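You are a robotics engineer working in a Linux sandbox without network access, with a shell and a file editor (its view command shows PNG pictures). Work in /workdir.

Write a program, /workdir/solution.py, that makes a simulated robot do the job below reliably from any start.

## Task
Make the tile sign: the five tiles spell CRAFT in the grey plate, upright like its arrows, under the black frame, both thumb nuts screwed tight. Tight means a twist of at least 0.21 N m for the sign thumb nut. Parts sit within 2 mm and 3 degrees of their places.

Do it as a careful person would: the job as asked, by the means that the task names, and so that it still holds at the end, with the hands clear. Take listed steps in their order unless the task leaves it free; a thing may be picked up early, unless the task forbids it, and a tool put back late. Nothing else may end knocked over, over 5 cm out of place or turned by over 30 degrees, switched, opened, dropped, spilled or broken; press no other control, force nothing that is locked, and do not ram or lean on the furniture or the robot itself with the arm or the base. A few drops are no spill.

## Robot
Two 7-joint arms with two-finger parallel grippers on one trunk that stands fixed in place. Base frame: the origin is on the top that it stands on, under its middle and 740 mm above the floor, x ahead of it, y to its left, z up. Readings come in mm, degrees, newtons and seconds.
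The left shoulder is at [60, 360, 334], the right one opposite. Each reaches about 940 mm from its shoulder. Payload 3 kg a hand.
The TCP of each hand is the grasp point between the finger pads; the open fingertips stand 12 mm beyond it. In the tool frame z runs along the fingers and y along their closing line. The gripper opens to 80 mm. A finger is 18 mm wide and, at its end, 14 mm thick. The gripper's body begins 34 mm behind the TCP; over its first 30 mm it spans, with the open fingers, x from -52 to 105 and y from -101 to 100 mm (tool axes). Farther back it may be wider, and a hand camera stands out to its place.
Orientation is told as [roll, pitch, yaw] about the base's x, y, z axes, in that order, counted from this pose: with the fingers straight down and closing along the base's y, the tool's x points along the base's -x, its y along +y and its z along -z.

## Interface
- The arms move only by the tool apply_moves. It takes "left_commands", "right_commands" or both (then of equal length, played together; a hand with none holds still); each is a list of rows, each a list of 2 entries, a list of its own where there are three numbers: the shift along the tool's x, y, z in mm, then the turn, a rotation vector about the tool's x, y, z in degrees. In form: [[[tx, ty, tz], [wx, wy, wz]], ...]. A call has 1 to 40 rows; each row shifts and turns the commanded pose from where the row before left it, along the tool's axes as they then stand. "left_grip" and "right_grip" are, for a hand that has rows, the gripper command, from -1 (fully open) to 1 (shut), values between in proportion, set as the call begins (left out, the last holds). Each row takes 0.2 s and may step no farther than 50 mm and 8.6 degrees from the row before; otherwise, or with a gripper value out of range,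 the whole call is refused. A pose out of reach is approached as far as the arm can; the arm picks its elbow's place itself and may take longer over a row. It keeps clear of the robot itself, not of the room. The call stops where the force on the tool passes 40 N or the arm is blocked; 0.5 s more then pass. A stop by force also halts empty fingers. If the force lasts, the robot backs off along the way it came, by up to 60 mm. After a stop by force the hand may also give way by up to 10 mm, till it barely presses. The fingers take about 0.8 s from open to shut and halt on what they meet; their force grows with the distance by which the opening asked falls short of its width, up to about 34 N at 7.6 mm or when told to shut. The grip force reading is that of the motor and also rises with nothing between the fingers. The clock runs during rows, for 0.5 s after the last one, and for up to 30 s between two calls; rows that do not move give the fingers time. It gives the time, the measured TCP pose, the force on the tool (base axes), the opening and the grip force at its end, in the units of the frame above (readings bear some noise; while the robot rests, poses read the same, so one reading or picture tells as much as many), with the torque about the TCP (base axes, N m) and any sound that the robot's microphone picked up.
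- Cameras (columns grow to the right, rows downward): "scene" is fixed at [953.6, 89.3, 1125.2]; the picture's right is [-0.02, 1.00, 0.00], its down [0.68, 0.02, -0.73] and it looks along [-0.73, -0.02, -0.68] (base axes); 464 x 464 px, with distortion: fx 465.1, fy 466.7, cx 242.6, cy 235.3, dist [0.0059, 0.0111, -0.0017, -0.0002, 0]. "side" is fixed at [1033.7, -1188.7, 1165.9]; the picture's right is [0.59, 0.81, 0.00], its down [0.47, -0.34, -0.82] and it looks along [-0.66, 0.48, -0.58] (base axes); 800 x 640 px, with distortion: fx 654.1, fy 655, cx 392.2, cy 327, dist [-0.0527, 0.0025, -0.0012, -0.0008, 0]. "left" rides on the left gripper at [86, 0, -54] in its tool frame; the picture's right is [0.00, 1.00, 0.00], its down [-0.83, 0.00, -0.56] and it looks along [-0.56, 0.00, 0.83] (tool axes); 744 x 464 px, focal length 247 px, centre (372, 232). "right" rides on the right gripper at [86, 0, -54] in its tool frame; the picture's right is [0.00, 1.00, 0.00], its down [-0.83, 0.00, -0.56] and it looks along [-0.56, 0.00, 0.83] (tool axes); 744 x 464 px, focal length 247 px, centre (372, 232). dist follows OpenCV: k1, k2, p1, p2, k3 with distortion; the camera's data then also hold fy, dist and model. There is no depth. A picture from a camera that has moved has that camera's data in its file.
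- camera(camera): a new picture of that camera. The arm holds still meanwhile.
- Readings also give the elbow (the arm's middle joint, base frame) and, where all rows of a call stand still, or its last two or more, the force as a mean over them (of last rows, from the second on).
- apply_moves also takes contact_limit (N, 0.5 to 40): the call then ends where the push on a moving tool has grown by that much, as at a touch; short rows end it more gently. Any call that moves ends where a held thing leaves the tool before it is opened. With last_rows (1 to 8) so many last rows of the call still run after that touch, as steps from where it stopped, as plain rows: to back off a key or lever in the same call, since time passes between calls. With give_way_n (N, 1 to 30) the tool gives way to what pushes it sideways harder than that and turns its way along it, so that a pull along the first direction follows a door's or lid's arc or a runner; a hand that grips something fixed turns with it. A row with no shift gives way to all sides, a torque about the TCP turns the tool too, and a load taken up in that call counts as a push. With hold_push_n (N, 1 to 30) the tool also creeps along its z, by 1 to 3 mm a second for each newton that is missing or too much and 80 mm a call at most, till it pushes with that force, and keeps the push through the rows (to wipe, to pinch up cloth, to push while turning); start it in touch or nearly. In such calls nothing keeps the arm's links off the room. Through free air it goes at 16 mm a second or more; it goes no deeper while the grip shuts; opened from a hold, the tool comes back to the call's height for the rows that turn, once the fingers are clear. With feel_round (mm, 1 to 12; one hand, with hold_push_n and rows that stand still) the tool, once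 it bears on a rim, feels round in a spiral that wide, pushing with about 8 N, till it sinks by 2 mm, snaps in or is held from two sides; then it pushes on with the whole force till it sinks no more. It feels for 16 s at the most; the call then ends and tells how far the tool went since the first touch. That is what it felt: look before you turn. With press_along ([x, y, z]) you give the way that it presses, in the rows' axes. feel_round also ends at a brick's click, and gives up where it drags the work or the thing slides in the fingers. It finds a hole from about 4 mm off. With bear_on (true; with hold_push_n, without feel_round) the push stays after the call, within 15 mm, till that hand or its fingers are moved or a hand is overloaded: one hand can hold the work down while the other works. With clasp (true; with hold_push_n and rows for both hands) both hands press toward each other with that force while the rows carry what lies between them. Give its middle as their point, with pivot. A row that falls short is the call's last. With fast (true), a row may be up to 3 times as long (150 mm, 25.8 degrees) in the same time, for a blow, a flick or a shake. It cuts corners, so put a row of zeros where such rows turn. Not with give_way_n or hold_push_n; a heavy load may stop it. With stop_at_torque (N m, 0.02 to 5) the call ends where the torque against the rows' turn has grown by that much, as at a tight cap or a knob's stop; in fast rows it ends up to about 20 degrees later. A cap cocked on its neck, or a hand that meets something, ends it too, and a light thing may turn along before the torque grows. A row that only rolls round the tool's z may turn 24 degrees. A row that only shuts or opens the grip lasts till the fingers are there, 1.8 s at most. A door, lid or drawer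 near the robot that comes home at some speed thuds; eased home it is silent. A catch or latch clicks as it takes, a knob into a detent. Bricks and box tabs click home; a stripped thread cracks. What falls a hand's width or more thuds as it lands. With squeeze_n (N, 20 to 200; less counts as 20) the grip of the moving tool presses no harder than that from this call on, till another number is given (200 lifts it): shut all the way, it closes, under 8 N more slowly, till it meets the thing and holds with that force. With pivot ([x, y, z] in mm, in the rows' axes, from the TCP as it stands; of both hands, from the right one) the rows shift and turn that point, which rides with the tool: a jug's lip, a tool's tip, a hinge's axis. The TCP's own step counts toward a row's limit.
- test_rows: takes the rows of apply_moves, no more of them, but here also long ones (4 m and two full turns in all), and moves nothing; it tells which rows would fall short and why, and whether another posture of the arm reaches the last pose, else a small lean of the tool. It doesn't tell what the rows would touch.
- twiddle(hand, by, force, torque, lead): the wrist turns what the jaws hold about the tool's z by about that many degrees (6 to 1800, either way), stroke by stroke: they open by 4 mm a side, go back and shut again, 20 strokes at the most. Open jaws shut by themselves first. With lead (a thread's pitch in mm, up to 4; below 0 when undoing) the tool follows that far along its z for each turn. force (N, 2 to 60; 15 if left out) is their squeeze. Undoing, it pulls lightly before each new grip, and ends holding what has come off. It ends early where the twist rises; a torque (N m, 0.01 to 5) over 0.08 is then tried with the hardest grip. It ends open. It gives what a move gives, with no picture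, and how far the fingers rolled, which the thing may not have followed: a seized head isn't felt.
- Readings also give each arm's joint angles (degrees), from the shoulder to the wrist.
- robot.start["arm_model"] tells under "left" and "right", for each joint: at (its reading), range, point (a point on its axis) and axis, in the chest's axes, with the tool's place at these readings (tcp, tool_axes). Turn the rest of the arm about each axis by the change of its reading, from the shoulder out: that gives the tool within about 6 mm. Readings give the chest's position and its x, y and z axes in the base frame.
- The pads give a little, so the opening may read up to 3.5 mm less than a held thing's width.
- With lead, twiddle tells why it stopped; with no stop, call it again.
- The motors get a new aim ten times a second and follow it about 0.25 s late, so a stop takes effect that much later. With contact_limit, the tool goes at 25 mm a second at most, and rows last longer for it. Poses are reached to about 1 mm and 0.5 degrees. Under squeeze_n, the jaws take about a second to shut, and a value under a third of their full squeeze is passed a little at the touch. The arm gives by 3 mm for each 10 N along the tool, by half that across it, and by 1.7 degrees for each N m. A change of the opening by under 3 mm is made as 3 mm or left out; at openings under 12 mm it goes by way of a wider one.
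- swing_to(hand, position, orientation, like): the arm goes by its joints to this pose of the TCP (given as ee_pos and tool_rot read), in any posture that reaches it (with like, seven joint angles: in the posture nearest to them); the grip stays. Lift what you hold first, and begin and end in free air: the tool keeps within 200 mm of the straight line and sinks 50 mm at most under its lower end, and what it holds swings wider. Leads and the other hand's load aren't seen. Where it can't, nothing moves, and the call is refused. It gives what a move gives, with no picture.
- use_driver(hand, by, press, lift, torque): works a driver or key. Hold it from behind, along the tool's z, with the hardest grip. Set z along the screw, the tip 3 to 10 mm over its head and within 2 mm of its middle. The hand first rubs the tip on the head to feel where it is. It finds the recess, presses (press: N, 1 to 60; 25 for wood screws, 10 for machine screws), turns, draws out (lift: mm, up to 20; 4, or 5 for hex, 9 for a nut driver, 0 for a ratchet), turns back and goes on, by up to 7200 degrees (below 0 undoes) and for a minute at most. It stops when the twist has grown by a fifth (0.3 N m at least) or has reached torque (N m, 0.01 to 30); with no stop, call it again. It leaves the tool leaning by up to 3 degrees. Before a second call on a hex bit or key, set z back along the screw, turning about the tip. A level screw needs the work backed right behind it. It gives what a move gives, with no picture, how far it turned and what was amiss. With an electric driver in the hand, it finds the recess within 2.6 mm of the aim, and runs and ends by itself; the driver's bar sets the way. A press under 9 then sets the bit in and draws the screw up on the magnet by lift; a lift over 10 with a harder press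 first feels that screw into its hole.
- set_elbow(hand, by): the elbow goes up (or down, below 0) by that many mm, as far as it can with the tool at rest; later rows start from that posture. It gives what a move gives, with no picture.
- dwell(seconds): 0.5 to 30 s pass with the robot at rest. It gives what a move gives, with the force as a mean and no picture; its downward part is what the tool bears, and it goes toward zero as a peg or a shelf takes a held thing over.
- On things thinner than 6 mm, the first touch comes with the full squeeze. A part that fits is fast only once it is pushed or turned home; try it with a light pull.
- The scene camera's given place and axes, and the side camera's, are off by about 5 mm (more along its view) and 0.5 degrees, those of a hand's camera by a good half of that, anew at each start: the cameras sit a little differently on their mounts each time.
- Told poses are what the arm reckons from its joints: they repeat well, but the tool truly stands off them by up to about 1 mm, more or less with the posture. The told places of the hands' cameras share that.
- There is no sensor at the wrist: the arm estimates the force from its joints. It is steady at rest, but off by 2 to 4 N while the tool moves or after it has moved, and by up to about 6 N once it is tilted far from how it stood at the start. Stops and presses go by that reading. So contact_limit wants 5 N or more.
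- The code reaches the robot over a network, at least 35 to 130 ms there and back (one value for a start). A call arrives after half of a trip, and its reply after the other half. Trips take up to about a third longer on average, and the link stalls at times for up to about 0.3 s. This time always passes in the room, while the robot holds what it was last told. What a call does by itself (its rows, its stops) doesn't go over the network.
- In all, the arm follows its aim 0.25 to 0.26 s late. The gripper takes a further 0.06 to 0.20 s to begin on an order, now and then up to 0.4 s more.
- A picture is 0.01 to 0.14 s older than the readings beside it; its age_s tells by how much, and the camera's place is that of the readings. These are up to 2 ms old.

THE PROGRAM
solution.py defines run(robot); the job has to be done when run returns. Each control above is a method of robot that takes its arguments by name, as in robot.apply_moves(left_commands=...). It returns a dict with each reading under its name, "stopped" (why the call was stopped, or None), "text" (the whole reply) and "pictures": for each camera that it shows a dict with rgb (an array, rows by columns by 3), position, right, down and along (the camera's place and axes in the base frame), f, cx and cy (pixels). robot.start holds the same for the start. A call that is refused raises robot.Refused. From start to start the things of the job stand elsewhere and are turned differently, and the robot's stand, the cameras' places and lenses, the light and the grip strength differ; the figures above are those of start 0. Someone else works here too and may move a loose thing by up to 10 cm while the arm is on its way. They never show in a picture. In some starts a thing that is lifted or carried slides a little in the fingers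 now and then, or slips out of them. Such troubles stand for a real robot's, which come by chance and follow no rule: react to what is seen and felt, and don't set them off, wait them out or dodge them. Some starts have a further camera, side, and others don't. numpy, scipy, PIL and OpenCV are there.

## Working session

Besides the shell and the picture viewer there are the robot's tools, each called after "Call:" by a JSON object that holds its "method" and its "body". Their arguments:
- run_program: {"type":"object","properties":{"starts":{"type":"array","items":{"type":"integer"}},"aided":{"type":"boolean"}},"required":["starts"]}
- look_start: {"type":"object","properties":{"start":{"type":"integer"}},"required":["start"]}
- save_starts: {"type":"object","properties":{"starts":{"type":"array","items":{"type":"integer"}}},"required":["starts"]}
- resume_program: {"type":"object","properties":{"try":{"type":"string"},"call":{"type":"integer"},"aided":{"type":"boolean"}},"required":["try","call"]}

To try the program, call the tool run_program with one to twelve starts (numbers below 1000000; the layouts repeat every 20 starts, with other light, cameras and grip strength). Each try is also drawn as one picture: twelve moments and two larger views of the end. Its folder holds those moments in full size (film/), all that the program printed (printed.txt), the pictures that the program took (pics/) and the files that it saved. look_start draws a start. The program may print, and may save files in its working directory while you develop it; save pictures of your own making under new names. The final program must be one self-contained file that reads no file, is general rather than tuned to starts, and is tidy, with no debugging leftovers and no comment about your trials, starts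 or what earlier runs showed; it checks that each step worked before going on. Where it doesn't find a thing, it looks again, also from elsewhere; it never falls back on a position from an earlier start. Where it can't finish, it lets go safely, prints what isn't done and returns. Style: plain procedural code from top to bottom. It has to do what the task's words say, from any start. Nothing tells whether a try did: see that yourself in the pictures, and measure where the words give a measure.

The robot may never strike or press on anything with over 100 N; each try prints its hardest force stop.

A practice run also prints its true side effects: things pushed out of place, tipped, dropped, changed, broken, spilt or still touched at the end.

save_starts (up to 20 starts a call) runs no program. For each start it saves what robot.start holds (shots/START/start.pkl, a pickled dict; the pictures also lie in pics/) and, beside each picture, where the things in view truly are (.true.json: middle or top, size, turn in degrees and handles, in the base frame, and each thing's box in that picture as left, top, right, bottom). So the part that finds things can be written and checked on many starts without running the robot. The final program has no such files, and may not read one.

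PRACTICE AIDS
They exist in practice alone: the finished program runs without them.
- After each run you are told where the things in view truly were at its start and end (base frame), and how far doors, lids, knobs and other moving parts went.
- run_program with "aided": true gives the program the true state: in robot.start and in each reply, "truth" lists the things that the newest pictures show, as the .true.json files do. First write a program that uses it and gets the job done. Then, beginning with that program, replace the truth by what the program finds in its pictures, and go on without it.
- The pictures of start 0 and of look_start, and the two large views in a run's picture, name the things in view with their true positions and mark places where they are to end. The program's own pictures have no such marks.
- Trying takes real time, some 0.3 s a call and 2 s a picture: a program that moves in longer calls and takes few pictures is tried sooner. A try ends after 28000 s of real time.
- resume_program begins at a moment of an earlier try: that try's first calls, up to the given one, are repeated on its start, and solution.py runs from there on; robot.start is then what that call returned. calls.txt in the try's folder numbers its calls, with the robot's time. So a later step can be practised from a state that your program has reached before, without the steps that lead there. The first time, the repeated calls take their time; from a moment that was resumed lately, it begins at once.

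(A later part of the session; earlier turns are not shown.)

```bash
cd /workdir && cat p4.py
```

```text
# ---------------------------------------------------------------- picking up

def width_of(name):
    return 2 * NUT_RADIUS if name in NUTS else RAIL_WIDTH if name == "frame" else 2 * TILE_HALF


def grasps(name, pose):
    """The ways to hold a thing: the tool's pose in the thing's frame, and whether it can be fitted held so."""
    if name == "frame":
        return [(pointing_down((0, rail, FINGERTIP - 4.8), yaw), True)
                for rail in (-RAIL_MIDDLE, RAIL_MIDDLE) for yaw in (0, 180)]
    if name in HUES:
        depth, yaws = 7.0, range(0, 360, 90)
    elif tilt_of(pose) < 12:
        depth, yaws = 7.5, np.arange(0, 360, 30) - yaw_of(pose)
    else:
        depth, yaws = 7.0, np.degrees(np.arctan2(pose[2, 1], pose[2, 0])) + np.array([0, 180])
    ways = []
    for yaw in yaws:
        grasp = pointing_down((0, 0, 0), yaw)
        tool = pose @ grasp
        lean = np.degrees(np.arctan2(tool[2, 0], -tool[2, 2]))
        for kept in {float(np.clip(lean, -most / 3, most)) for most in (30, 18)}:
            bent = grasp @ pose_of(axes=turn("y", kept - lean))
            bent = pose_of((0, 0, -depth), bent[:3, :3]) @ pose_of((0, 0, -FINGERTIP))
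            ways.append((bent, abs(lean - kept) < 3 and (name in NUTS or yaw % 180 == 0)))
    return ways


def crowding(job, name, tool):
    """How many mm the open hand at this pose lacks to be clear of the other things."""
    inner = width_of(name) / 2
    points = carry(tool, [(x, side * y, FINGERTIP) for x in (-9, 0, 9) for side in (-1, 1)
                          for y in np.linspace(inner + 1, inner + 20, 4)]
                   + [(x, y, -34) for x in np.linspace(-52, 105, 6) for y in np.linspace(-100, 100, 9)])
    lack = max(16 - points[24:, 2].min(), 0)
    for neighbour, pose in job["where"].items():
        if neighbour != name and neighbour not in job["held"].values():
            local, extent = carry(np.linalg.inv(pose), points), solid(neighbour).max(0)
            gap = (np.linalg.norm(local[:, :2], axis=1) - extent[0] if neighbour in NUTS
                   else (np.abs(local[:, :2]) - extent[:2]).max(1))
            lack = max(lack, np.minimum(3 - gap, 1 - local[:, 2]).max())
    return lack


def studs_free(job):
    return [end for end in (-1, 1) if end not in job["screwed"].values()]


def over_stud(job, hand, end):
    """The best tool pose for setting a nut on this stud, and its effort."""
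    plate = job["where"]["plate"]
    position = (*stud_tip(job, end)[:2, 3], NUT_VIEW_HEIGHT)
    tools = [pointing_down(position, yaw_of(plate) + spin) for spin in (60, 120, -60, -120)]
    return min(((effort(hand, tool), tool) for tool in tools), key=lambda pair: pair[0])


def place_of(job, name, pose=None):
    """Where a tile or the frame belongs; the frame the way round that is nearer to pose."""
    plate = job["where"]["plate"]
    if name in HUES:
        return plate @ pocket(name)
    return plate @ pose_of((0, 0, TILE_THICK + FRAME_THICK), turn("z", 180 * (pose[:3, 0] @ plate[:3, 0] < 0)))


def effort_to_fit(job, hand, name, pose, grasp):
    if name in NUTS:
        return min(over_stud(job, hand, end)[0] for end in studs_free(job))
    tool = place_of(job, name, pose) @ grasp
    cost = effort(hand, tool)
    if name == "frame" and np.isfinite(cost + effort(hand, pose @ grasp)):
        cost += 100 * (np.ptp([easiest_posture(hand, end)[1][6] for end in (tool, pose @ grasp)]) > 150)
    return cost


def choose_grasp(job, name):
    """The easiest hand and grasp that the robot can reach, and whether the thing can go straight to its place."""
    pose, options = job["where"][name], []
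    for hand in HANDS:
        for grasp, fits in grasps(name, pose):
            tool = pose @ grasp
            onward = effort_to_fit(job, hand, name, pose, grasp) if fits else np.inf
            failures = sum(who == hand and angle_between(tool, old) < 20 and apart(tool, old) < 25
                           for who, old in job["failed"])
            cost = (effort(hand, tool) + min(onward, 14) + 4 * crowding(job, name, tool) + 8 * failures
                    + 0.3 * (hand in job["parked"]) + 0.2 * tilt_between(grasp))
            if np.isfinite(cost):
                options.append((cost, hand, grasp, onward < 14))
    for _, hand, grasp, direct in sorted(options, key=lambda option: option[0]):
        park(job, other(hand))
        if some_posture_reaches(job, hand, pose @ grasp):
            return hand, grasp, direct
    return None


def tilt_between(grasp):
    """How far a grasp leans from square to the thing's top."""
    return 180 - tilt_of(grasp)


def near_view(tool):
    """From where the hand takes a close look at what it is to grasp."""
    return shifted(tool, -tool[:3, 2] * max(CARRY_HEIGHT - tool[2, 3], 30) / -tool[2, 2])


def across(hand, pose):
    """From where the hand sees all of the plate or the frame."""
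    return min((pointing_down((*pose[:2, 3], SWING_HEIGHT), yaw_of(pose) + spin) for spin in (90, -90)),
               key=lambda tool: effort(hand, tool))


def look_closely(job, hand, name):
    """Finds a thing again from where the hand is, or from higher up."""
    old = job["where"][name]
    view = look(job, hand)
    pose = spot(job, name, view, old[:3, 3], 25)
    if pose is None:
        pose = spot(job, name, view, old[:3, 3], 130)
    if pose is None and travel(job, hand, at_height(clear_above(hand, job["aim"][hand]), 200)):
        pose = spot(job, name, look(job, hand), old[:3, 3], 150)
    if pose is None:
        del job["where"][name]
    else:
        job["where"][name] = pose
    return pose


def matching(name, pose, old):
    """The same pose of a symmetric thing, turned to be like the old one."""
    spins = np.arange(0, 360, 2) if name in NUTS else (0, 180) if name == "frame" else (0,)
    return min((pose @ pose_of(axes=turn("z", spin)) for spin in spins), key=lambda new: angle_between(new, old))


def holding(job, hand):
    name = job["held"][hand]
    return name is not None and abs(opening(job, hand) - width_of(name)) < 4.5


def let_go(job, hand):
    """Opens the fingers a little and draws the hand back."""
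    set_fingers(job, hand, opening(job, hand) + 12)
    job["held"][hand] = None
    follow(job, hand, [near_view(job["aim"][hand])], 20.0)


def pick_up(job, name):
    """One attempt to grasp a thing. Returns the hand and whether it can go straight to its place, or None."""
    choice = choose_grasp(job, name)
    if choice is None:
        del job["where"][name]
        return None
    hand, grasp, direct = choice
    old = job["where"][name]
    job["failed"].append((hand, old @ grasp))
    set_fingers(job, hand, width_of(name) + 13)
    arrived = travel(job, hand, across(hand, old) if name == "frame" else near_view(old @ grasp))
    pose = look_closely(job, hand, name) if arrived else None
    if pose is None:
        return None
    pose = matching(name, pose, old)
    tool = pose @ grasp
    if apart(pose, old) > 14 or angle_between(pose, old) > 9:
        job["failed"].pop()
        return None
    if name == "frame" and not travel(job, hand, near_view(tool)) or not within_reach(job, hand, [near_view(tool), tool]):
        return None
    stopped = follow(job, hand, [near_view(tool), tool @ pose_of((0, 0, -14))], 15.0)
    stopped = stopped or follow(job, hand, [tool], 4.0, contact_limit=7)
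    if stopped and np.linalg.norm(tool_pose(job, hand)[:3, 3] - tool[:3, 3]) > 2.5:
        follow(job, hand, [near_view(tool)], 20.0)
        return None
    set_fingers(job, hand, 0)
    job["held"][hand] = name
    if not holding(job, hand):
        let_go(job, hand)
        return None
    middle = carry(np.linalg.inv(tool_pose(job, hand)), pose[:3, 3])
    middle[1] = np.linalg.inv(grasp)[1, 3]
    job["grasp"][hand] = np.linalg.inv(pose_of(middle, grasp[:3, :3].T))
    job["failed"].pop()
    return hand, direct


def held_pose(job, hand):
    return tool_pose(job, hand) @ np.linalg.inv(job["grasp"][hand])


def see_in_hand(job, hand, view):
    """Measures how a tile or nut lies in the fingers, between which it can only slide and tip."""
    name, expected, axes = job["held"][hand], held_pose(job, hand), view["tool"][:3, :3]
    edges = edges_of(job, name)

    def fitted(guess, tip):
        return fit(edges, guess, [view], (4, 1, 3, 0.2, tip, 0.2), (6, 4, 2, 1.5, 1.5), axes=axes)

    pose, _, share, count = fitted(expected, 5)
    if share < 0.85 or count < 12:
        turns = [axes @ turn("y", pitch) @ axes.T @ expected[:3, :3] for pitch in range(-45, 46, 6)]
        fits = [fitted(guess, 5) for guess in sightings(view, edges, turns, expected[:3, 3], 30, 1.0, 4)]
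        pose, _, share, count = max(fits + [(pose, None, share, count)], key=lambda result: result[2])
    if share < 0.7 or count < 12:
        return False
    if name in NUTS and angle_between(pose, expected) < 5:
        pose = fitted(pose_of(pose[:3, 3], expected[:3, :3]), 0.2)[0]
    job["grasp"][hand] = np.linalg.inv(pose) @ view["tool"]
    return True


# ---------------------------------------------------------------- putting down

def free_spot(job, hand, room):
    """A place on the bare table that both arms reach and that has this much room round it."""
    steps = np.arange(-TABLE_RADIUS, TABLE_RADIUS + 1, TABLE_CELL)
    points = TABLE_MIDDLE + np.stack(np.broadcast_arrays(steps[None], steps[:, None], 0.0), -1)
    bare = (job["bare"] > 0).astype(np.uint8)
    for name, pose in job["where"].items():
        if name not in job["held"].values():
            cells = (carry(pose, solid(name))[:, :2] - points[0, 0, :2]) / TABLE_CELL
            cv2.fillConvexPoly(bare, cv2.convexHull(np.round(cells).astype(np.int32)), 0)
    clearance = cv2.distanceTransform(cv2.medianBlur(bare, 3), cv2.DIST_L2, 5) * TABLE_CELL
    reach = [np.linalg.norm(points[..., :2] - SHOULDER[side][:2], axis=2) for side in HANDS]
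    cost = (20 * np.maximum(room - clearance, 0) + 0.3 * np.linalg.norm(points - job["aim"][hand][:3, 3], axis=2)
            + sum(10 * np.maximum(350 - far, 0) + 2 * np.maximum(far - 700, 0) for far in reach))
    return points.reshape(-1, 3)[np.argmin(cost)]


def set_down(job, hand):
    """Lays what the hand holds on a free part of the table, to take a better hold of it there."""
    name, grasp = job["held"][hand], job["grasp"][hand]
    height = NUT_HEIGHT if name in NUTS else FRAME_THICK if name == "frame" else TILE_THICK
    position = free_spot(job, hand, 70) + (0, 0, height)
    lean = np.clip(np.degrees(np.arctan2(grasp[2, 0], -grasp[2, 2])), -8, 25)
    tools = []
    for spin in range(0, 360, 30):
        axes = turn("z", heading(job["aim"][hand]) + spin) @ DOWN @ turn("y", lean)
        tools.append(pose_of(position - axes @ np.linalg.inv(grasp)[:3, 3], axes))
    tool = min(tools, key=lambda tool: effort(hand, tool) + angle_between(tool, job["aim"][hand]) / 100)
    if travel(job, hand, at_height(tool, CARRY_HEIGHT)) and holding(job, hand):
        follow(job, hand, [shifted(tool, (0, 0, 16))], 15.0)
    if holding(job, hand):
        follow(job, hand, [at_height(job["aim"][hand], tool[2, 3] - 3)], 3.0, contact_limit=5)
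    job["where"][name] = held_pose(job, hand)
    let_go(job, hand)


def see_plate(job, view, radius=130):
    """Updates the plate's pose from a view. Tells whether it was seen."""
    pose, share = refine(job, "plate", job["where"]["plate"], [view])
    if share < 0.8:
        pose = spot(job, "plate", view, job["where"]["plate"][:3, 3], radius)
    if pose is not None:
        job["where"]["plate"] = levelled(pose)
    return pose is not None


def seated(job, name, pose):
    place = place_of(job, name, pose)
    return apart(pose, place) < 1.8 and angle_between(pose, place) < 2.8 and abs(pose[2, 3] - place[2, 3]) < 2.2


def sight_load(job, hand, tool):
    """Carries a tile or nut to this pose and looks at it and at the plate. Tells whether it is held well enough."""
    name = job["held"][hand]
    for post in (tool, at_height(clear_above(hand, tool), 220)):
        if not travel(job, hand, post) or not holding(job, hand):
            return False
        view = look(job, hand)
        if not see_in_hand(job, hand, view):
            return False
        if see_plate(job, hiding(view, carry(held_pose(job, hand), solid(name)))):
            grasp = job["grasp"][hand]
            return tilt_between(grasp) < 9 and abs(grasp[0, 3]) < 6 and 0 < grasp[2, 3] < 9.5
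    return False


def lay_tile(job, hand):
    """Carries the held tile over its pocket, lines it up by eye and sets it in. Tells whether it came so far."""
    letter = job["held"][hand]
    for _ in range(4):
        planned = place_of(job, letter) @ job["grasp"][hand]
        if not sight_load(job, hand, at_height(planned, CARRY_HEIGHT)):
            return False
        goal = place_of(job, letter) @ job["grasp"][hand]
        if apart(goal, planned) > 10 or job["aim"][hand][2, 3] > 100:
            continue
        line_up(job, hand, shifted(goal, (0, 0, 12)))
        if sink(job, hand, goal[2, 3] - 0.5, 7) < 4.5 and holding(job, hand):
            job["where"][letter] = held_pose(job, hand)
            let_go(job, hand)
            return True
    return False


def check_tile(job, hand, letter):
    view = look(job, hand)
    pose = spot(job, letter, view, job["where"][letter][:3, 3], 20)
    if pose is None:
        return False
    job["where"][letter] = pose
    return see_plate(job, hiding(view, carry(pose, solid(letter)))) and seated(job, letter, pose)


def watch_plate(job, hand, holder):
    """Posts a hand beyond the plate's end, clear of the holder's place, and has it look along the plate."""
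    plate = job["where"]["plate"]
    outward = plate[:3, 0] * np.sign(plate[1, 0]) * SIDE[hand]
    distance = 215 if holder[:3, 0] @ outward < 0 else 265
    posts = [pointing_down(plate[:3, 3] + distance * outward + side * plate[:3, 1] + (0, 0, 90),
                           np.degrees(np.arctan2(-outward[1], -outward[0]))) for side in (0, -30, 30, -60, 60)]
    for post in sorted(posts, key=lambda post: effort(hand, post) + apart(post, posts[0]) / 20):
        if travel(job, hand, post):
            return see_plate(job, hiding(look(job, hand), carry(held_pose(job, other(hand)), solid("frame"))))
    return False


def see_frame_in_hand(job, hand):
    """Has the other hand measure how the frame lies in this one's fingers."""
    tool = tool_pose(job, hand)
    view = hiding(look(job, other(hand)), carry(tool, [(x, y, z) for x, y in rectangle(30, 104) for z in (-32, -120)]))
    view = hiding(view, carry(tool, [(x, y, z) for x, y in rectangle(12, 32) for z in (13, -34)]))
    pose, _, share, count = fit(frame_edges(), held_pose(job, hand), [view], (5, 3, 3, 2, 2, 1), (9, 6, 4, 2, 1.5, 1.5))
    if share < 0.6 or count < 12:
        return False
    job["grasp"][hand] = np.linalg.inv(pose) @ tool
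    return True


def lay_frame(job, hand):
    aside = at_height(job["aim"][hand], CARRY_HEIGHT)
    clear = STUD_TOP - PLATE_TOP - TILE_THICK

    def goal():
        return place_of(job, "frame", held_pose(job, hand)) @ job["grasp"][hand]

    for along in (0, 0, 1.0, -1.0, 0, 1.8, -1.8):
        if not travel(job, hand, aside) or not holding(job, hand):
            return False
        if not watch_plate(job, other(hand), goal()):
            continue
        if not travel(job, hand, at_height(goal(), CARRY_HEIGHT)) or not holding(job, hand):
            return False
        for height, leeway in ((7, 0.5), (2.5, 0.13)):
            if not see_frame_in_hand(job, hand):
                return False
            line_up(job, hand, shifted(goal(), along * job["where"]["plate"][:3, 0] + (0, 0, clear + height)), leeway)
        if sink(job, hand, goal()[2, 3] + clear - 6) > 2.5 or not see_frame_in_hand(job, hand):
            continue
        if tilt_of(held_pose(job, hand)) > 0.9:
            continue
        sink(job, hand, goal()[2, 3] - 0.3, 8)
        job["where"]["frame"] = held_pose(job, hand)
        let_go(job, hand)
        return True
    return False


def check_frame(job, hand, name):
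    park(job, other(hand))
    if not travel(job, hand, across(hand, job["where"]["plate"])):
        return False
    view = look(job, hand)
    pose = spot(job, name, view, job["where"][name][:3, 3], 25)
    if pose is None:
        return False
    job["where"][name] = pose
    return see_plate(dict(job, done=job["done"] + [name]), view) and seated(job, name, pose)


# ---------------------------------------------------------------- the nuts

PROBES = [(0, 0), (1.4, 0), (-1.4, 0), (0.7, 1.2), (-0.7, -1.2), (-0.7, 1.2), (0.7, -1.2), (2.7, 0), (-2.7, 0)]
NUT_SEATED = PLATE_TOP + TILE_THICK + FRAME_THICK + NUT_HEIGHT
NUT_VIEW_HEIGHT, NUT_OPENING, STROKE, LEAD, TIGHT = 78.0, 41.0, 240.0, 1.0, 0.21


def stud_tip(job, end):
    return job["where"]["plate"] @ pose_of((end * STUD_AT, 0, STUD_TOP - PLATE_TOP))


def set_nut(job, hand):
    """Carries the held nut over a free stud, feels it onto the stud and lets go. Tells whether it came so far."""
    name = job["held"][hand]
    end = min(studs_free(job), key=lambda end: over_stud(job, hand, end)[0])
    for _ in range(4):
        planned = over_stud(job, hand, end)[1]
        if not sight_load(job, hand, planned):
            return False
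        goal = pose_of(stud_tip(job, end)[:3, 3] + (0, 0, NUT_HEIGHT), levelled(held_pose(job, hand))[:3, :3])
        goal = goal @ job["grasp"][hand]
        if apart(goal, planned) > 10 or job["aim"][hand][2, 3] > 100:
            continue
        for x, y in PROBES:
            line_up(job, hand, goal @ pose_of((x, y, -3.5)))
            short = sink(job, hand, goal[2, 3] - 9)
            if not holding(job, hand):
                return False
            if short < 5.5:
                job["where"][name] = held_pose(job, hand)
                let_go(job, hand)
                return True
    return False


def mid_stroke(hand, nut):
    """The tool over a nut with the arm's last joint in the middle of its range."""
    bearing = np.degrees(np.arctan2(*(nut[1::-1, 3] - SHOULDER[hand][1::-1])))
    return pointing_down((*nut[:2, 3], NUT_VIEW_HEIGHT), bearing + SIDE[hand] * (JOINT_LOW[6] + JOINT_HIGH[6]) / 2)


def turning_hand(job, name):
    """The hand that has the most room to turn this nut."""
    nut = job["where"][name]
    return min(HANDS, key=lambda hand: effort(hand, mid_stroke(hand, nut)) + 0.3 * (hand in job["parked"])
               + max(430 - from_shoulder(hand, nut), 0) / 20)


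def roll(job, hand, width, by, step=24.0, descent=0.0):
    """Sets the fingers, then turns the tool about its own axis, clockwise above 0. Returns why it stopped, or None."""
    count = int(abs(by) / step) + 1
    rows = [STILL, [[0.0, 0.0, descent], [0.0, 0.0, 0.0]]] + [[[0.0, 0.0, 0.0], [0.0, 0.0, by / count]]] * count
    stopped = act(job, "apply_moves", **{hand + "_commands": rows, hand + "_grip": 1 - width / 40})["stopped"]
    goal = job["aim"][hand] @ pose_of((0, 0, descent), turn("z", by))
    job["aim"][hand] = tool_pose(job, hand) if stopped else goal
    return stopped


def roll_to(job, hand, middle, angle):
    """Turns the open hand to this angle, clockwise from the middle of its stroke."""
    return roll(job, hand, NUT_OPENING, angle - ((heading(middle) - heading(job["aim"][hand]) + 180) % 360 - 180))


def see_on_stud(job, hand, name):
    """Places a nut on a stud by its top rim, seen from two sides. Tells whether it is there."""
    nut, views = job["where"][name], []
    middle = mid_stroke(hand, nut)
    park(job, other(hand))
    if not travel(job, hand, middle):
        return False
    for angle in (75, -75):
        roll_to(job, hand, middle, angle)
        views.append(look(job, hand))
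    rim = outline(circle(NUT_RADIUS + 0.1), 2.0)
    fits = [fit(rim, at_height(levelled(nut), NUT_SEATED + rise), views, (4, 4, 4, 0, 0, 0), (7, 4, 2, 1.5, 1.5))
            for rise in (0, 3, 6)]
    share, pose = max(((share * (-2.5 < pose[2, 3] - NUT_SEATED < 9), pose) for pose, _, share, _ in fits),
                      key=lambda pair: pair[0])
    if share > 0.55:
        job["where"][name] = pose
    return share > 0.55


def check_nut(job, _, name):
    """Tells whether the nut is on a stud, and notes on which."""
    hand = turning_hand(job, name)
    end = min(studs_free(job), key=lambda end: apart(job["where"][name], stud_tip(job, end)))
    if see_on_stud(job, hand, name) and apart(job["where"][name], stud_tip(job, end)) < 6:
        job["screwed"][name] = end
    else:
        look_closely(job, hand, name)
    return name in job["screwed"]


def twist_borne(job, hand):
    """Turns the nut a little further and lets go. Returns the twist that the tool sheds as it does."""
    roll(job, hand, 0, 7.5, 4.0)
    loaded = job["now"][hand + "_moment"][2]
    set_fingers(job, hand, NUT_OPENING)
    return loaded - job["now"][hand + "_moment"][2]


def screw_down(job, hand, middle):
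    """Runs the nut between the fingers down, stroke by stroke, and then turns it slowly as far as the pads' hold
    takes it. Tells whether it bears the twist asked for."""
    lowest = NUT_SEATED + 2
    strokes = int(np.ceil((job["aim"][hand][2, 3] - lowest) / LEAD * 360 / STROKE)) + 1
    for stroke in range(strokes + 4):
        descent = float(np.clip(job["aim"][hand][2, 3] - lowest, 0, LEAD * STROKE / 360))
        by, step = (STROKE, 24.0) if stroke < strokes else (STROKE / 2, 6.0)
        if (roll_to(job, hand, middle, -STROKE / 2) or roll(job, hand, 0, by, step, descent)
                or abs(opening(job, hand) - 2 * NUT_RADIUS) > 4.5):
            return False
        if stroke >= strokes and any(twist_borne(job, hand) >= TIGHT for _ in range(8)):
            return True
    return False


def tighten(job, name):
    """Screws down a nut that is on its stud. Tells whether it is tight and sits on the frame."""
    hand = turning_hand(job, name)
    seen = apart(job["aim"][hand], job["where"][name]) < 5
    for _ in range(3):
        if not seen and not see_on_stud(job, hand, name):
            continue
        nut = job["where"][name]
        grip = pointing_down((*nut[:2, 3], max(nut[2, 3], NUT_SEATED) + 2), heading(job["aim"][hand]))
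        line_up(job, hand, shifted(grip, (0, 0, 13)))
        tight = sink(job, hand, grip[2, 3]) < 2 and screw_down(job, hand, mid_stroke(hand, nut))
        set_fingers(job, hand, NUT_OPENING)
        follow(job, hand, [at_height(job["aim"][hand], NUT_VIEW_HEIGHT)], 20.0)
        roll_to(job, hand, mid_stroke(hand, nut), 0)
        seen = see_on_stud(job, hand, name)
        if tight and seen and job["where"][name][2, 3] < NUT_SEATED + 2:
            return True
    return False


# ---------------------------------------------------------------- the job

def bring(job, name, fit_in, check):
    """Brings a thing to its place, finding it anew whenever it has been moved or has slipped."""
    for _ in range(14):
        if name not in job["where"] and not survey(job, [name]):
            return False
        picked = pick_up(job, name)
        if picked is None:
            continue
        hand, direct = picked
        if direct and fit_in(job, hand):
            if check(job, hand, name):
                return True
        elif holding(job, hand):
            set_down(job, hand)
        else:
            job["where"][name] = at_height(levelled(held_pose(job, hand)), 20)
            let_go(job, hand)
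            look_closely(job, hand, name)
    return False


def begin(robot):
    job = {"robot": robot, "now": robot.start, "where": {}, "done": [], "screwed": {}, "failed": [], "parked": set(),
           "held": dict.fromkeys(HANDS), "grasp": {}, "mount": {hand: np.zeros(6) for hand in HANDS},
           "bare": np.zeros((int(2 * TABLE_RADIUS / TABLE_CELL) + 1,) * 2, int)}
    job["aim"] = {hand: tool_pose(job, hand) for hand in HANDS}
    return job


def get_ready(job):
    """Finds the parts and calibrates both hand cameras on the plate."""
    survey(job, ["plate", "frame", *WORD, *NUTS])
    for hand in HANDS:
        if not any(("plate" in job["where"] and not again or survey(job, ["plate"])) and calibrate(job, hand)
                   for again in range(3)):
            return False
    return True


def assemble(job):
    for name in [*WORD, "frame", *NUTS]:
        if name in job["done"]:
            continue
        if name in NUTS:
            done = bring(job, name, set_nut, check_nut) and tighten(job, name)
        elif name == "frame":
            done = bring(job, name, lay_frame, check_frame)
        else:
            done = bring(job, name, lay_tile, check_tile)
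        if not done:
            return
        job["done"].append(name)


def run(robot):
    job = begin(robot)
    try:
        if get_ready(job):
            assemble(job)
    except robot.Refused as refusal:
        print("A call was refused:", refusal)
    for hand in HANDS:
        if holding(job, hand):
            set_down(job, hand)
    for hand in HANDS:
        park(job, hand)
    left = [name for name in [*WORD, "frame", *NUTS] if name not in job["done"]]
    print("Not done: " + ", ".join(left) if left else "The sign is made.")
```

```bash
cd /workdir && cat dbg.py fkt.py x_probe.py res.py lg sh.py dv.py kin.py
```

```text
# ---- debug wrapper
import pickle as _pk, time as _time
np.set_printoptions(suppress=True, linewidth=200, precision=2)
_D = {'depth': 0, 'n': 0, 'calls': 0, 'job': None}
def _f(x):
    if isinstance(x, np.ndarray) and x.shape == (4, 4):
        if x[2, 2] < 0: return 'T[%.1f %.1f %.1f|%.1f t%.1f]' % (*x[:3, 3], heading(x), 180 - tilt_of(x))
        return 'P[%.1f %.1f %.1f|%.1f t%.1f]' % (*x[:3, 3], yaw_of(x), tilt_of(x))
    if isinstance(x, np.ndarray): return str(x) if x.size < 9 else 'arr'
    if isinstance(x, dict): return 'v%d' % x.get('id', -1) if 'image' in x else ''
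    if isinstance(x, (list, tuple)): return '(' + ' '.join(_f(y) for y in x) + ')'
    if isinstance(x, float): return '%.2f' % x
    return '' if callable(x) else str(x)[:70]
def _trace(name, enter=False, extra=None):
    fn = globals().get(name)
    if fn is None: return
    def w(*a, **k):
        if enter: print(' ' * _D['depth'] + '>' + name, ' '.join(_f(x) for x in a))
        _D['depth'] += 1
        try: r = fn(*a, **k)
        finally: _D['depth'] -= 1
        print(' ' * _D['depth'] + name, '' if enter else ' '.join(_f(x) for x in a), '=', _f(r), extra(*a) if extra else '')
        return r
    globals()[name] = w
def _tn(r): return [(x['centre'][2], x['yaw']) for x in r.get('truth') or [] if 'nut' in x['name'] and x['centre'][2] > 28]
_act = act
def act(job, control, **k):
    _D['job'] = job; _D['calls'] += 1
    try: r = _act(job, control, **k)
    except job['robot'].Refused as e:
        print(' ' * _D['depth'] + '#%d REFUSED' % _D['calls'], control, e); raise
    if control == 'test_rows':
        if 'fall short' in r['text'] and 'another posture' not in r['text'] or 'fall short' in r['text'] and len(list(k.values())[0]) > 1: print(' ' * _D['depth'] + '#%d test' % _D['calls'], r['text'][:170])
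    elif control != 'camera':
        h = k.get('hand') or ('left' if 'left_commands' in k else 'right')
        snd = [l for l in r['text'].split('\n') if 'sound' in l or 'heard' in l or 'micro' in l]
        print(' ' * _D['depth'] + '#%d %.0fs %s %s' % (_D['calls'], r['clock'], h[0], control[:5]), _f(tool_pose(job, h)), 'w%.1f' % opening(job, h), 'q', np.round(r[h + '_joint angles']).astype(int), 'E', np.round(r[h + '_elbow']).astype(int), 'F', r[h + '_ft_force'], 'M%.2f' % r[h + '_moment'][2], 'G%.0f' % r[h + '_gripper_force'], _tn(r) if 'stop_at_torque' in k or k.get(h + '_grip') == 1 else '', ('STOP ' + r['stopped'][:110]) if r['stopped'] else '', *snd)
        if control == 'twiddle': print('   TW', k, r[h + '_moment'], [l for l in r['text'].split('\n') if not l.startswith(('left_', 'right_', 'chest', 'clock'))])
    return r
_look = look
def look(job, hand):
    v = _look(job, hand); v['id'] = _D['calls']
    tr = job['now'].get('truth')
    _pk.dump(dict({k: x for k, x in v.items() if k not in ('image', 'free')}, hand=hand, opening=opening(job, hand), job={k: x for k, x in job.items() if k not in ('robot', 'now', 'bare')}, n=_D['calls'], jpg=cv2.imencode('.png', np.round(v['image']).astype(np.uint8))[1], truth=tr), open('v%03d.pkl' % _D['calls'], 'wb'))
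    return v
for _n in ('bring', 'pick_up', 'survey', 'set_down', 'lay_tile', 'lay_frame', 'set_nut', 'tighten', 'screw_down', 'turn_over'): _trace(_n, True)
for _n in ('spot', 'choose_grasp', 'check_tile', 'check_frame', 'check_nut', 'twist_borne', 'see_on_stud', 'sink', 'line_up', 'see_frame_in_hand', 'sight_load'): _trace(_n)
_trace('calibrate', True, lambda job, hand: (job['mount'][hand], _f(job['where'].get('plate'))))
_trace('see_in_hand', False, lambda job, hand, v: _f(job['grasp'][hand]))
_trace('see_plate', False, lambda job, *a: _f(job['where'].get('plate')))
_fit = fit
def fit(*a, **k):
    import sys
    r = _fit(*a, **k); who = sys._getframe(1).f_code.co_name
    if who not in ('refine', '<listcomp>'): print(' ' * _D['depth'] + 'fit', who, _f(a[2]), _f(r[0]), '%.2f' % r[2], r[3])
    return r
_run = run
def run(robot):
    t = _time.time()
    try: _run(robot)
    finally:
        job = _D['job']
        if job: _pk.dump({k: x for k, x in job.items() if k not in ('robot', 'now')}, open('job.pkl', 'wb'))
        for i in range(14): print(' ' * 200)
        print('END', job and job['done'], job and job['screwed'], _D['calls'], 'calls', int(_time.time() - t), 's')
from dv import *
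import re,glob
def fk(hand,q):
    q=np.atleast_2d(q)*(np.array([-1,1,-1,1,-1,1,-1]) if hand=="left" else 1)
    arm=turn("z",q[:,0])@turn("y",q[:,1])@turn("z",q[:,2]); fore=arm@turn("y",q[:,3]); wr=fore@turn("z",q[:,4])@turn("y",q[:,5])
    el=SHOULDER[hand]+arm@UPPER_ARM; w=el+fore@FOREARM
    return w+wr@WRIST, wr@turn("z",q[:,6]), el, w
def stats(hand,q0,q1):
    t=np.linspace(0,1,41)[:,None]; p,R,el,w=fk(hand,q0+t*(np.array(q1)-q0))
    a,b=p[0],p[-1]; u=np.clip((p-a)@(b-a)/max(((b-a)**2).sum(),1e-6),0,1)
    return 'dev %.0f sink %.0f minz %.0f tilt %.0f rmin %.0f dq %s'%(np.linalg.norm(p-a-u[:,None]*(b-a),axis=1).max(),min(a[2],b[2])-p[:,2].min(),p[:,2].min(),np.degrees(np.arccos(-R[:,2,2].max())),np.linalg.norm(p[:,:2]-SHOULDER[hand][:2],axis=1).min(),np.round(np.array(q1)-q0).astype(int))
if __name__=='__main__':
  out=[]
  for f in sorted(glob.glob('runs/02*/printed.txt')):
    last={}
    for l in open(f):
        m=re.search(r'#(\d+) \d+s (\w) (\w+) T\[(.*?)\|.*? q \[(.*?)\]',l)
        if m:
            h={'l':'left','r':'right'}[m[2]]; q=np.array(m[5].split(),float)
            if m[3]=='swing' and h in last:
                s=stats(h,last[h],q); out.append((float(s.split()[3])*4+float(s.split()[1]),f[5:16],m[1],s))
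            last[h]=q
  for o in sorted(out,reverse=True)[:14]: print(o[1:])
  for h,q0,g in (('right',[19,24,40,126,-25,38,-194],pointing_down((229,297,135),173.8)),('left',[-64,15,94,155,148,-30,53],pointing_down((345,-71,135),-89.6)),('right',[58,13,-93,154,-152,-29,-59],pointing_down((388,-65,135),91.5)),('right',[20,-8,8,160,3,28,-63],pointing_down((348,-364.5,135),88.5))):
    q1=easiest_posture(h,g)[1]; print('REF',q1,stats(h,np.array(q0,float),q1))

def fk(hand,q):
    q=np.atleast_2d(q)*(np.array([-1,1,-1,1,-1,1,-1]) if hand=="left" else 1)
    arm=turn("z",q[:,0])@turn("y",q[:,1])@turn("z",q[:,2]); fore=arm@turn("y",q[:,3]); wr=fore@turn("z",q[:,4])@turn("y",q[:,5])
    el=SHOULDER[hand]+arm@UPPER_ARM; w=el+fore@FOREARM
    return pose_of((w+wr@WRIST)[0], (wr@turn("z",q[:,6]))[0])
def go(robot,hand,q,like=True):
    g=fk(hand,q)
    try:
        r=robot.swing_to(hand=hand,position=g[:3,3].tolist(),orientation=Rotation.from_matrix(g[:3,:3]@DOWN).as_euler("xyz",degrees=True).tolist(),**({'like':list(map(float,q))} if like else {}))
        print('ok',np.round(q),np.round(g[:3,3]),'->',r[hand+'_joint angles'],r['clock'],r['stopped']); return True
    except robot.Refused as e:
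        print('REF',np.round(q),np.round(g[:3,3]),e); return False
def run(robot):
    r=robot.dwell(seconds=0.5); hand=HAND
    q0=np.array(r[hand+'_joint angles']); print(q0,fk(hand,q0)[:3,3],r[hand+'_ee_pos'])
    q1=easiest_posture(hand,GOAL)[1]
    if not go(robot,hand,q1):
        for t in (0.25,0.5,0.75,0.9,1): go(robot,hand,q0+t*(q1-q0))
    print(robot.start['text'][:1500] if 0 else '')
# usage: res.py RUN (end | viewcall) [code]  -> builds a solution.py that resumes
import sys,pickle,glob,base64,zlib,subprocess
run=glob.glob('/workdir/runs/%03d_*'%int(sys.argv[1]))[0] if sys.argv[1].isdigit() else '/workdir/runs/'+sys.argv[1]
end=pickle.load(open(run+'/job.pkl','rb'))
job=end if sys.argv[2]=='end' else dict(pickle.load(open(run+'/v%03d.pkl'%int(sys.argv[2]),'rb'))['job'],bare=end['bare'])
code=sys.argv[3] if len(sys.argv)>3 else 'work(job)'
blob=base64.b64encode(zlib.compress(pickle.dumps(job))).decode()
open('/workdir/x_res.py','w').write(f'''

def run(robot):
    import pickle,base64,zlib
    job=begin(robot) if 'left_ee_pos' in robot.start else begin(type('R',(),dict(start=robot.dwell(seconds=0.5))))
    job['robot']=robot
    job.update(pickle.loads(zlib.decompress(base64.b64decode("{blob}"))))
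'''+''.join('    '+l+'\n' for l in code.split('\n')))
subprocess.run(['/workdir/mk.sh','x_res.py'])
#!/bin/bash
grep -v '^ *$' /workdir/runs/$1*/printed.txt | sed 's/ E \[[^]]*\]//; s/stopped in row/row/; s/the force on the tool changed by as much as/touch/' | cut -c1-${2:-175}
from dv import *
run=int(sys.argv[1]) if sys.argv[1].isdigit() else sys.argv[1]
ns=[int(a) for a in sys.argv[2].split(',')]
s=float(sys.argv[3]) if len(sys.argv)>3 else 1
box=tuple(int(a) for a in sys.argv[4].split(',')) if len(sys.argv)>4 else None
ims=[draw(lv(run,n)[0],(),s,box) for n in ns]
save(ims,'a.png',min(len(ims),max(1,1600//ims[0].shape[1])))
import pickle,cv2,numpy as np,sys,os
exec(open('/workdir/core.py').read())
np.set_printoptions(suppress=True,precision=2,linewidth=200)
def lv(run,n):
    import glob
    d=pickle.load(open(glob.glob(f'/workdir/runs/{run:03d}_*/v{n:03d}.pkl')[0] if not isinstance(run,str) else f'/workdir/runs/{run}/v{n:03d}.pkl','rb'))
    im=cv2.imdecode(d['jpg'],1).astype(np.float32)
    pic={'rgb':im,'position':d['told'][0],'right':d['told'][1][0],'down':d['told'][1][1],'along':d['told'][1][2],'f':d['f'],'cx':d['centre'][0]+.5,'cy':d['centre'][1]+.5}
    v=make_view(pic,d['tool'],d['opening'],d['mount']); v['image']=im; v['id']=n
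    return v,d
def draw(v,items=(),s=2,box=None,label=None):
    im=np.clip(v['image'],0,255).astype(np.uint8)
    x0,y0,x1,y1=box or (0,0,im.shape[1],im.shape[0])
    im=cv2.resize(im[y0:y1,x0:x1],None,fx=s,fy=s,interpolation=cv2.INTER_CUBIC)
    for edges,pose in items:
        rows,hits,normals,found,sure,off=find_edges(v,edges,pose,3)
        px=project(v,carry(pose,rows[:,:3]))
        for p,f,su,o in zip(px,found,sure,off):
            c=(0,255,0) if f and abs(o)<0.9 else (255,0,0)
            if not su: c=(0,120,255) if c[0]==0 else (255,160,0)
            cv2.circle(im,tuple(int(round(t)) for t in ((p-(x0,y0)+.5)*s-.5)),1,c,-1)
    cv2.putText(im,label or 'v%d'%v['id'],(4,16),0,0.6,(255,255,0),2)
    return im
def save(ims,out,cols=2):
    ims=list(ims)
    while len(ims)%cols: ims.append(ims[0]*0)
    cv2.imwrite('/workdir/v/'+out,np.vstack([np.hstack(ims[i:i+cols]) for i in range(0,len(ims),cols)])[...,::-1])
def P(x):
    if x is None: return None
    return '[%.1f %.1f %.1f|%.1f t%.1f]' % (*x[:3, 3], yaw_of(x), tilt_of(x))
import numpy as np, pickle, json
from scipy.spatial.transform import Rotation as Rot
DOWN=np.diag([-1.,1,-1])
LO=np.array([-164,-99,-164,6,-164,-33,-209.]); HI=np.array([164,99,164,174,164,179,119.])
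SH={'left':np.array([60,360,334.]),'right':np.array([60,-360,334.])}
def rz(a):
    a=np.radians(a); c,s,o=np.cos(a),np.sin(a),np.zeros_like(a)
    return np.stack([np.stack([c,-s,o],-1),np.stack([s,c,o],-1),np.stack([o,o,o+1],-1)],-2)
def ry(a):
    a=np.radians(a); c,s,o=np.cos(a),np.sin(a),np.zeros_like(a)
    return np.stack([np.stack([c,o,s],-1),np.stack([o,o+1,o],-1),np.stack([-s,o,c],-1)],-2)
def sg(h): return np.array([-1,1,-1,1,-1,1,-1.]) if h=='left' else np.ones(7)
def fk(h,q):
    q=np.asarray(q,float)*sg(h)
    R3=rz(q[...,0])@ry(q[...,1])@rz(q[...,2]); E=SH[h]+R3@[82.5,0,316]
    R4=R3@ry(q[...,3]); W=E+R4@[-82.5,0,384]; R6=R4@rz(q[...,4])@ry(q[...,5])
    return E,W,W+R6@[-88,0,207],R6@rz(q[...,6])
def ik(h,p,R,step=1.):
    q7=np.arange(LO[6],HI[6],step)*sg(h)[6]
    R6=R@rz(-q7); u=(p-SH[h])@R6-[-88,0,207]
    a=np.hypot(82.5,316); b=np.hypot(82.5,384); off=np.degrees(np.arctan2(82.5,316)+np.arctan2(82.5,384))
    with np.errstate(invalid='ignore'):
        q4=np.degrees(np.arccos(((u**2).sum(1)-a*a-b*b)/(2*a*b)))+off
        v=ry(-q4)@[82.5,0,316]+[-82.5,0,384]
        half=np.degrees(np.arccos(v[:,2]/np.hypot(u[:,0],u[:,2])))
    out=[]
    for s in (1,-1):
        q6=np.degrees(np.arctan2(-u[:,0],u[:,2]))+s*half
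        u5=np.einsum('nij,nj->ni',ry(q6),u)
        q5=np.degrees(np.arctan2(0*v[:,0],v[:,0])-np.arctan2(u5[:,1],u5[:,0]))
        R3=R6@ry(-q6)@rz(-q5)@ry(-q4)
        for t in (1,-1):
            q=np.stack([np.degrees(np.arctan2(t*R3[:,1,2],t*R3[:,0,2])),t*np.degrees(np.arccos(np.clip(R3[:,2,2],-1,1))),np.degrees(np.arctan2(t*R3[:,2,1],-t*R3[:,2,0])),q4,q5,q6,q7],1)*sg(h)
            q[:,:6]=(q[:,:6]+180)%360-180
            out.append(q)
    q=np.vstack(out)
    return q[((q>LO)&(q<HI)).all(1)]
def layout(s):
    T={}
    for c in ('scene','side'):
        for t in json.load(open(f'shots/{s}/pics/000_{c}.true.json'))['things']:
            if 'size' in t: T[(t['name'],tuple(t['centre']))]=t
    return list(T.values())
if __name__=='__main__':
    d=pickle.load(open('shots/3/start.pkl','rb'))
    for h in ('left','right'):
        print(fk(h,d[h+'_joint angles']),d[h+'_ee_pos'],d[h+'_elbow'])
        q=ik(h,*fk(h,d[h+'_joint angles'])[2:]); print(q[np.argmin(np.abs(q-d[h+'_joint angles']).sum(1))],d[h+'_joint angles'])
    for r in range(140,360,20):
        q=np.vstack([ik('right',np.array([60+r,-360,28.]),rz(np.array(y*1.))@DOWN) for y in (0,180)])
        if len(q):
            E=fk('right',q)[0]; m=np.minimum(q-LO,HI-q)[:,:6].min(1)
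            i=np.argmax(E[:,2]-1000*(m<2)); j=np.argmax(m)
            print(r,len(q),np.round(q[i]),np.round(E[i]),'|',np.round(q[j]),np.round(E[j]))
    for s in range(20):
        print(s,' '.join(f"{t['name'].split()[0] if 'tile' in t['name'] else t['name'].split()[-1]}:{np.hypot(*(np.array(t['centre'])-SH['left'])[:2]):.0f}/{np.hypot(*(np.array(t['centre'])-SH['right'])[:2]):.0f}" for t in sorted(layout(s),key=lambda t:t['name']) if 'board' not in t['name']))
```

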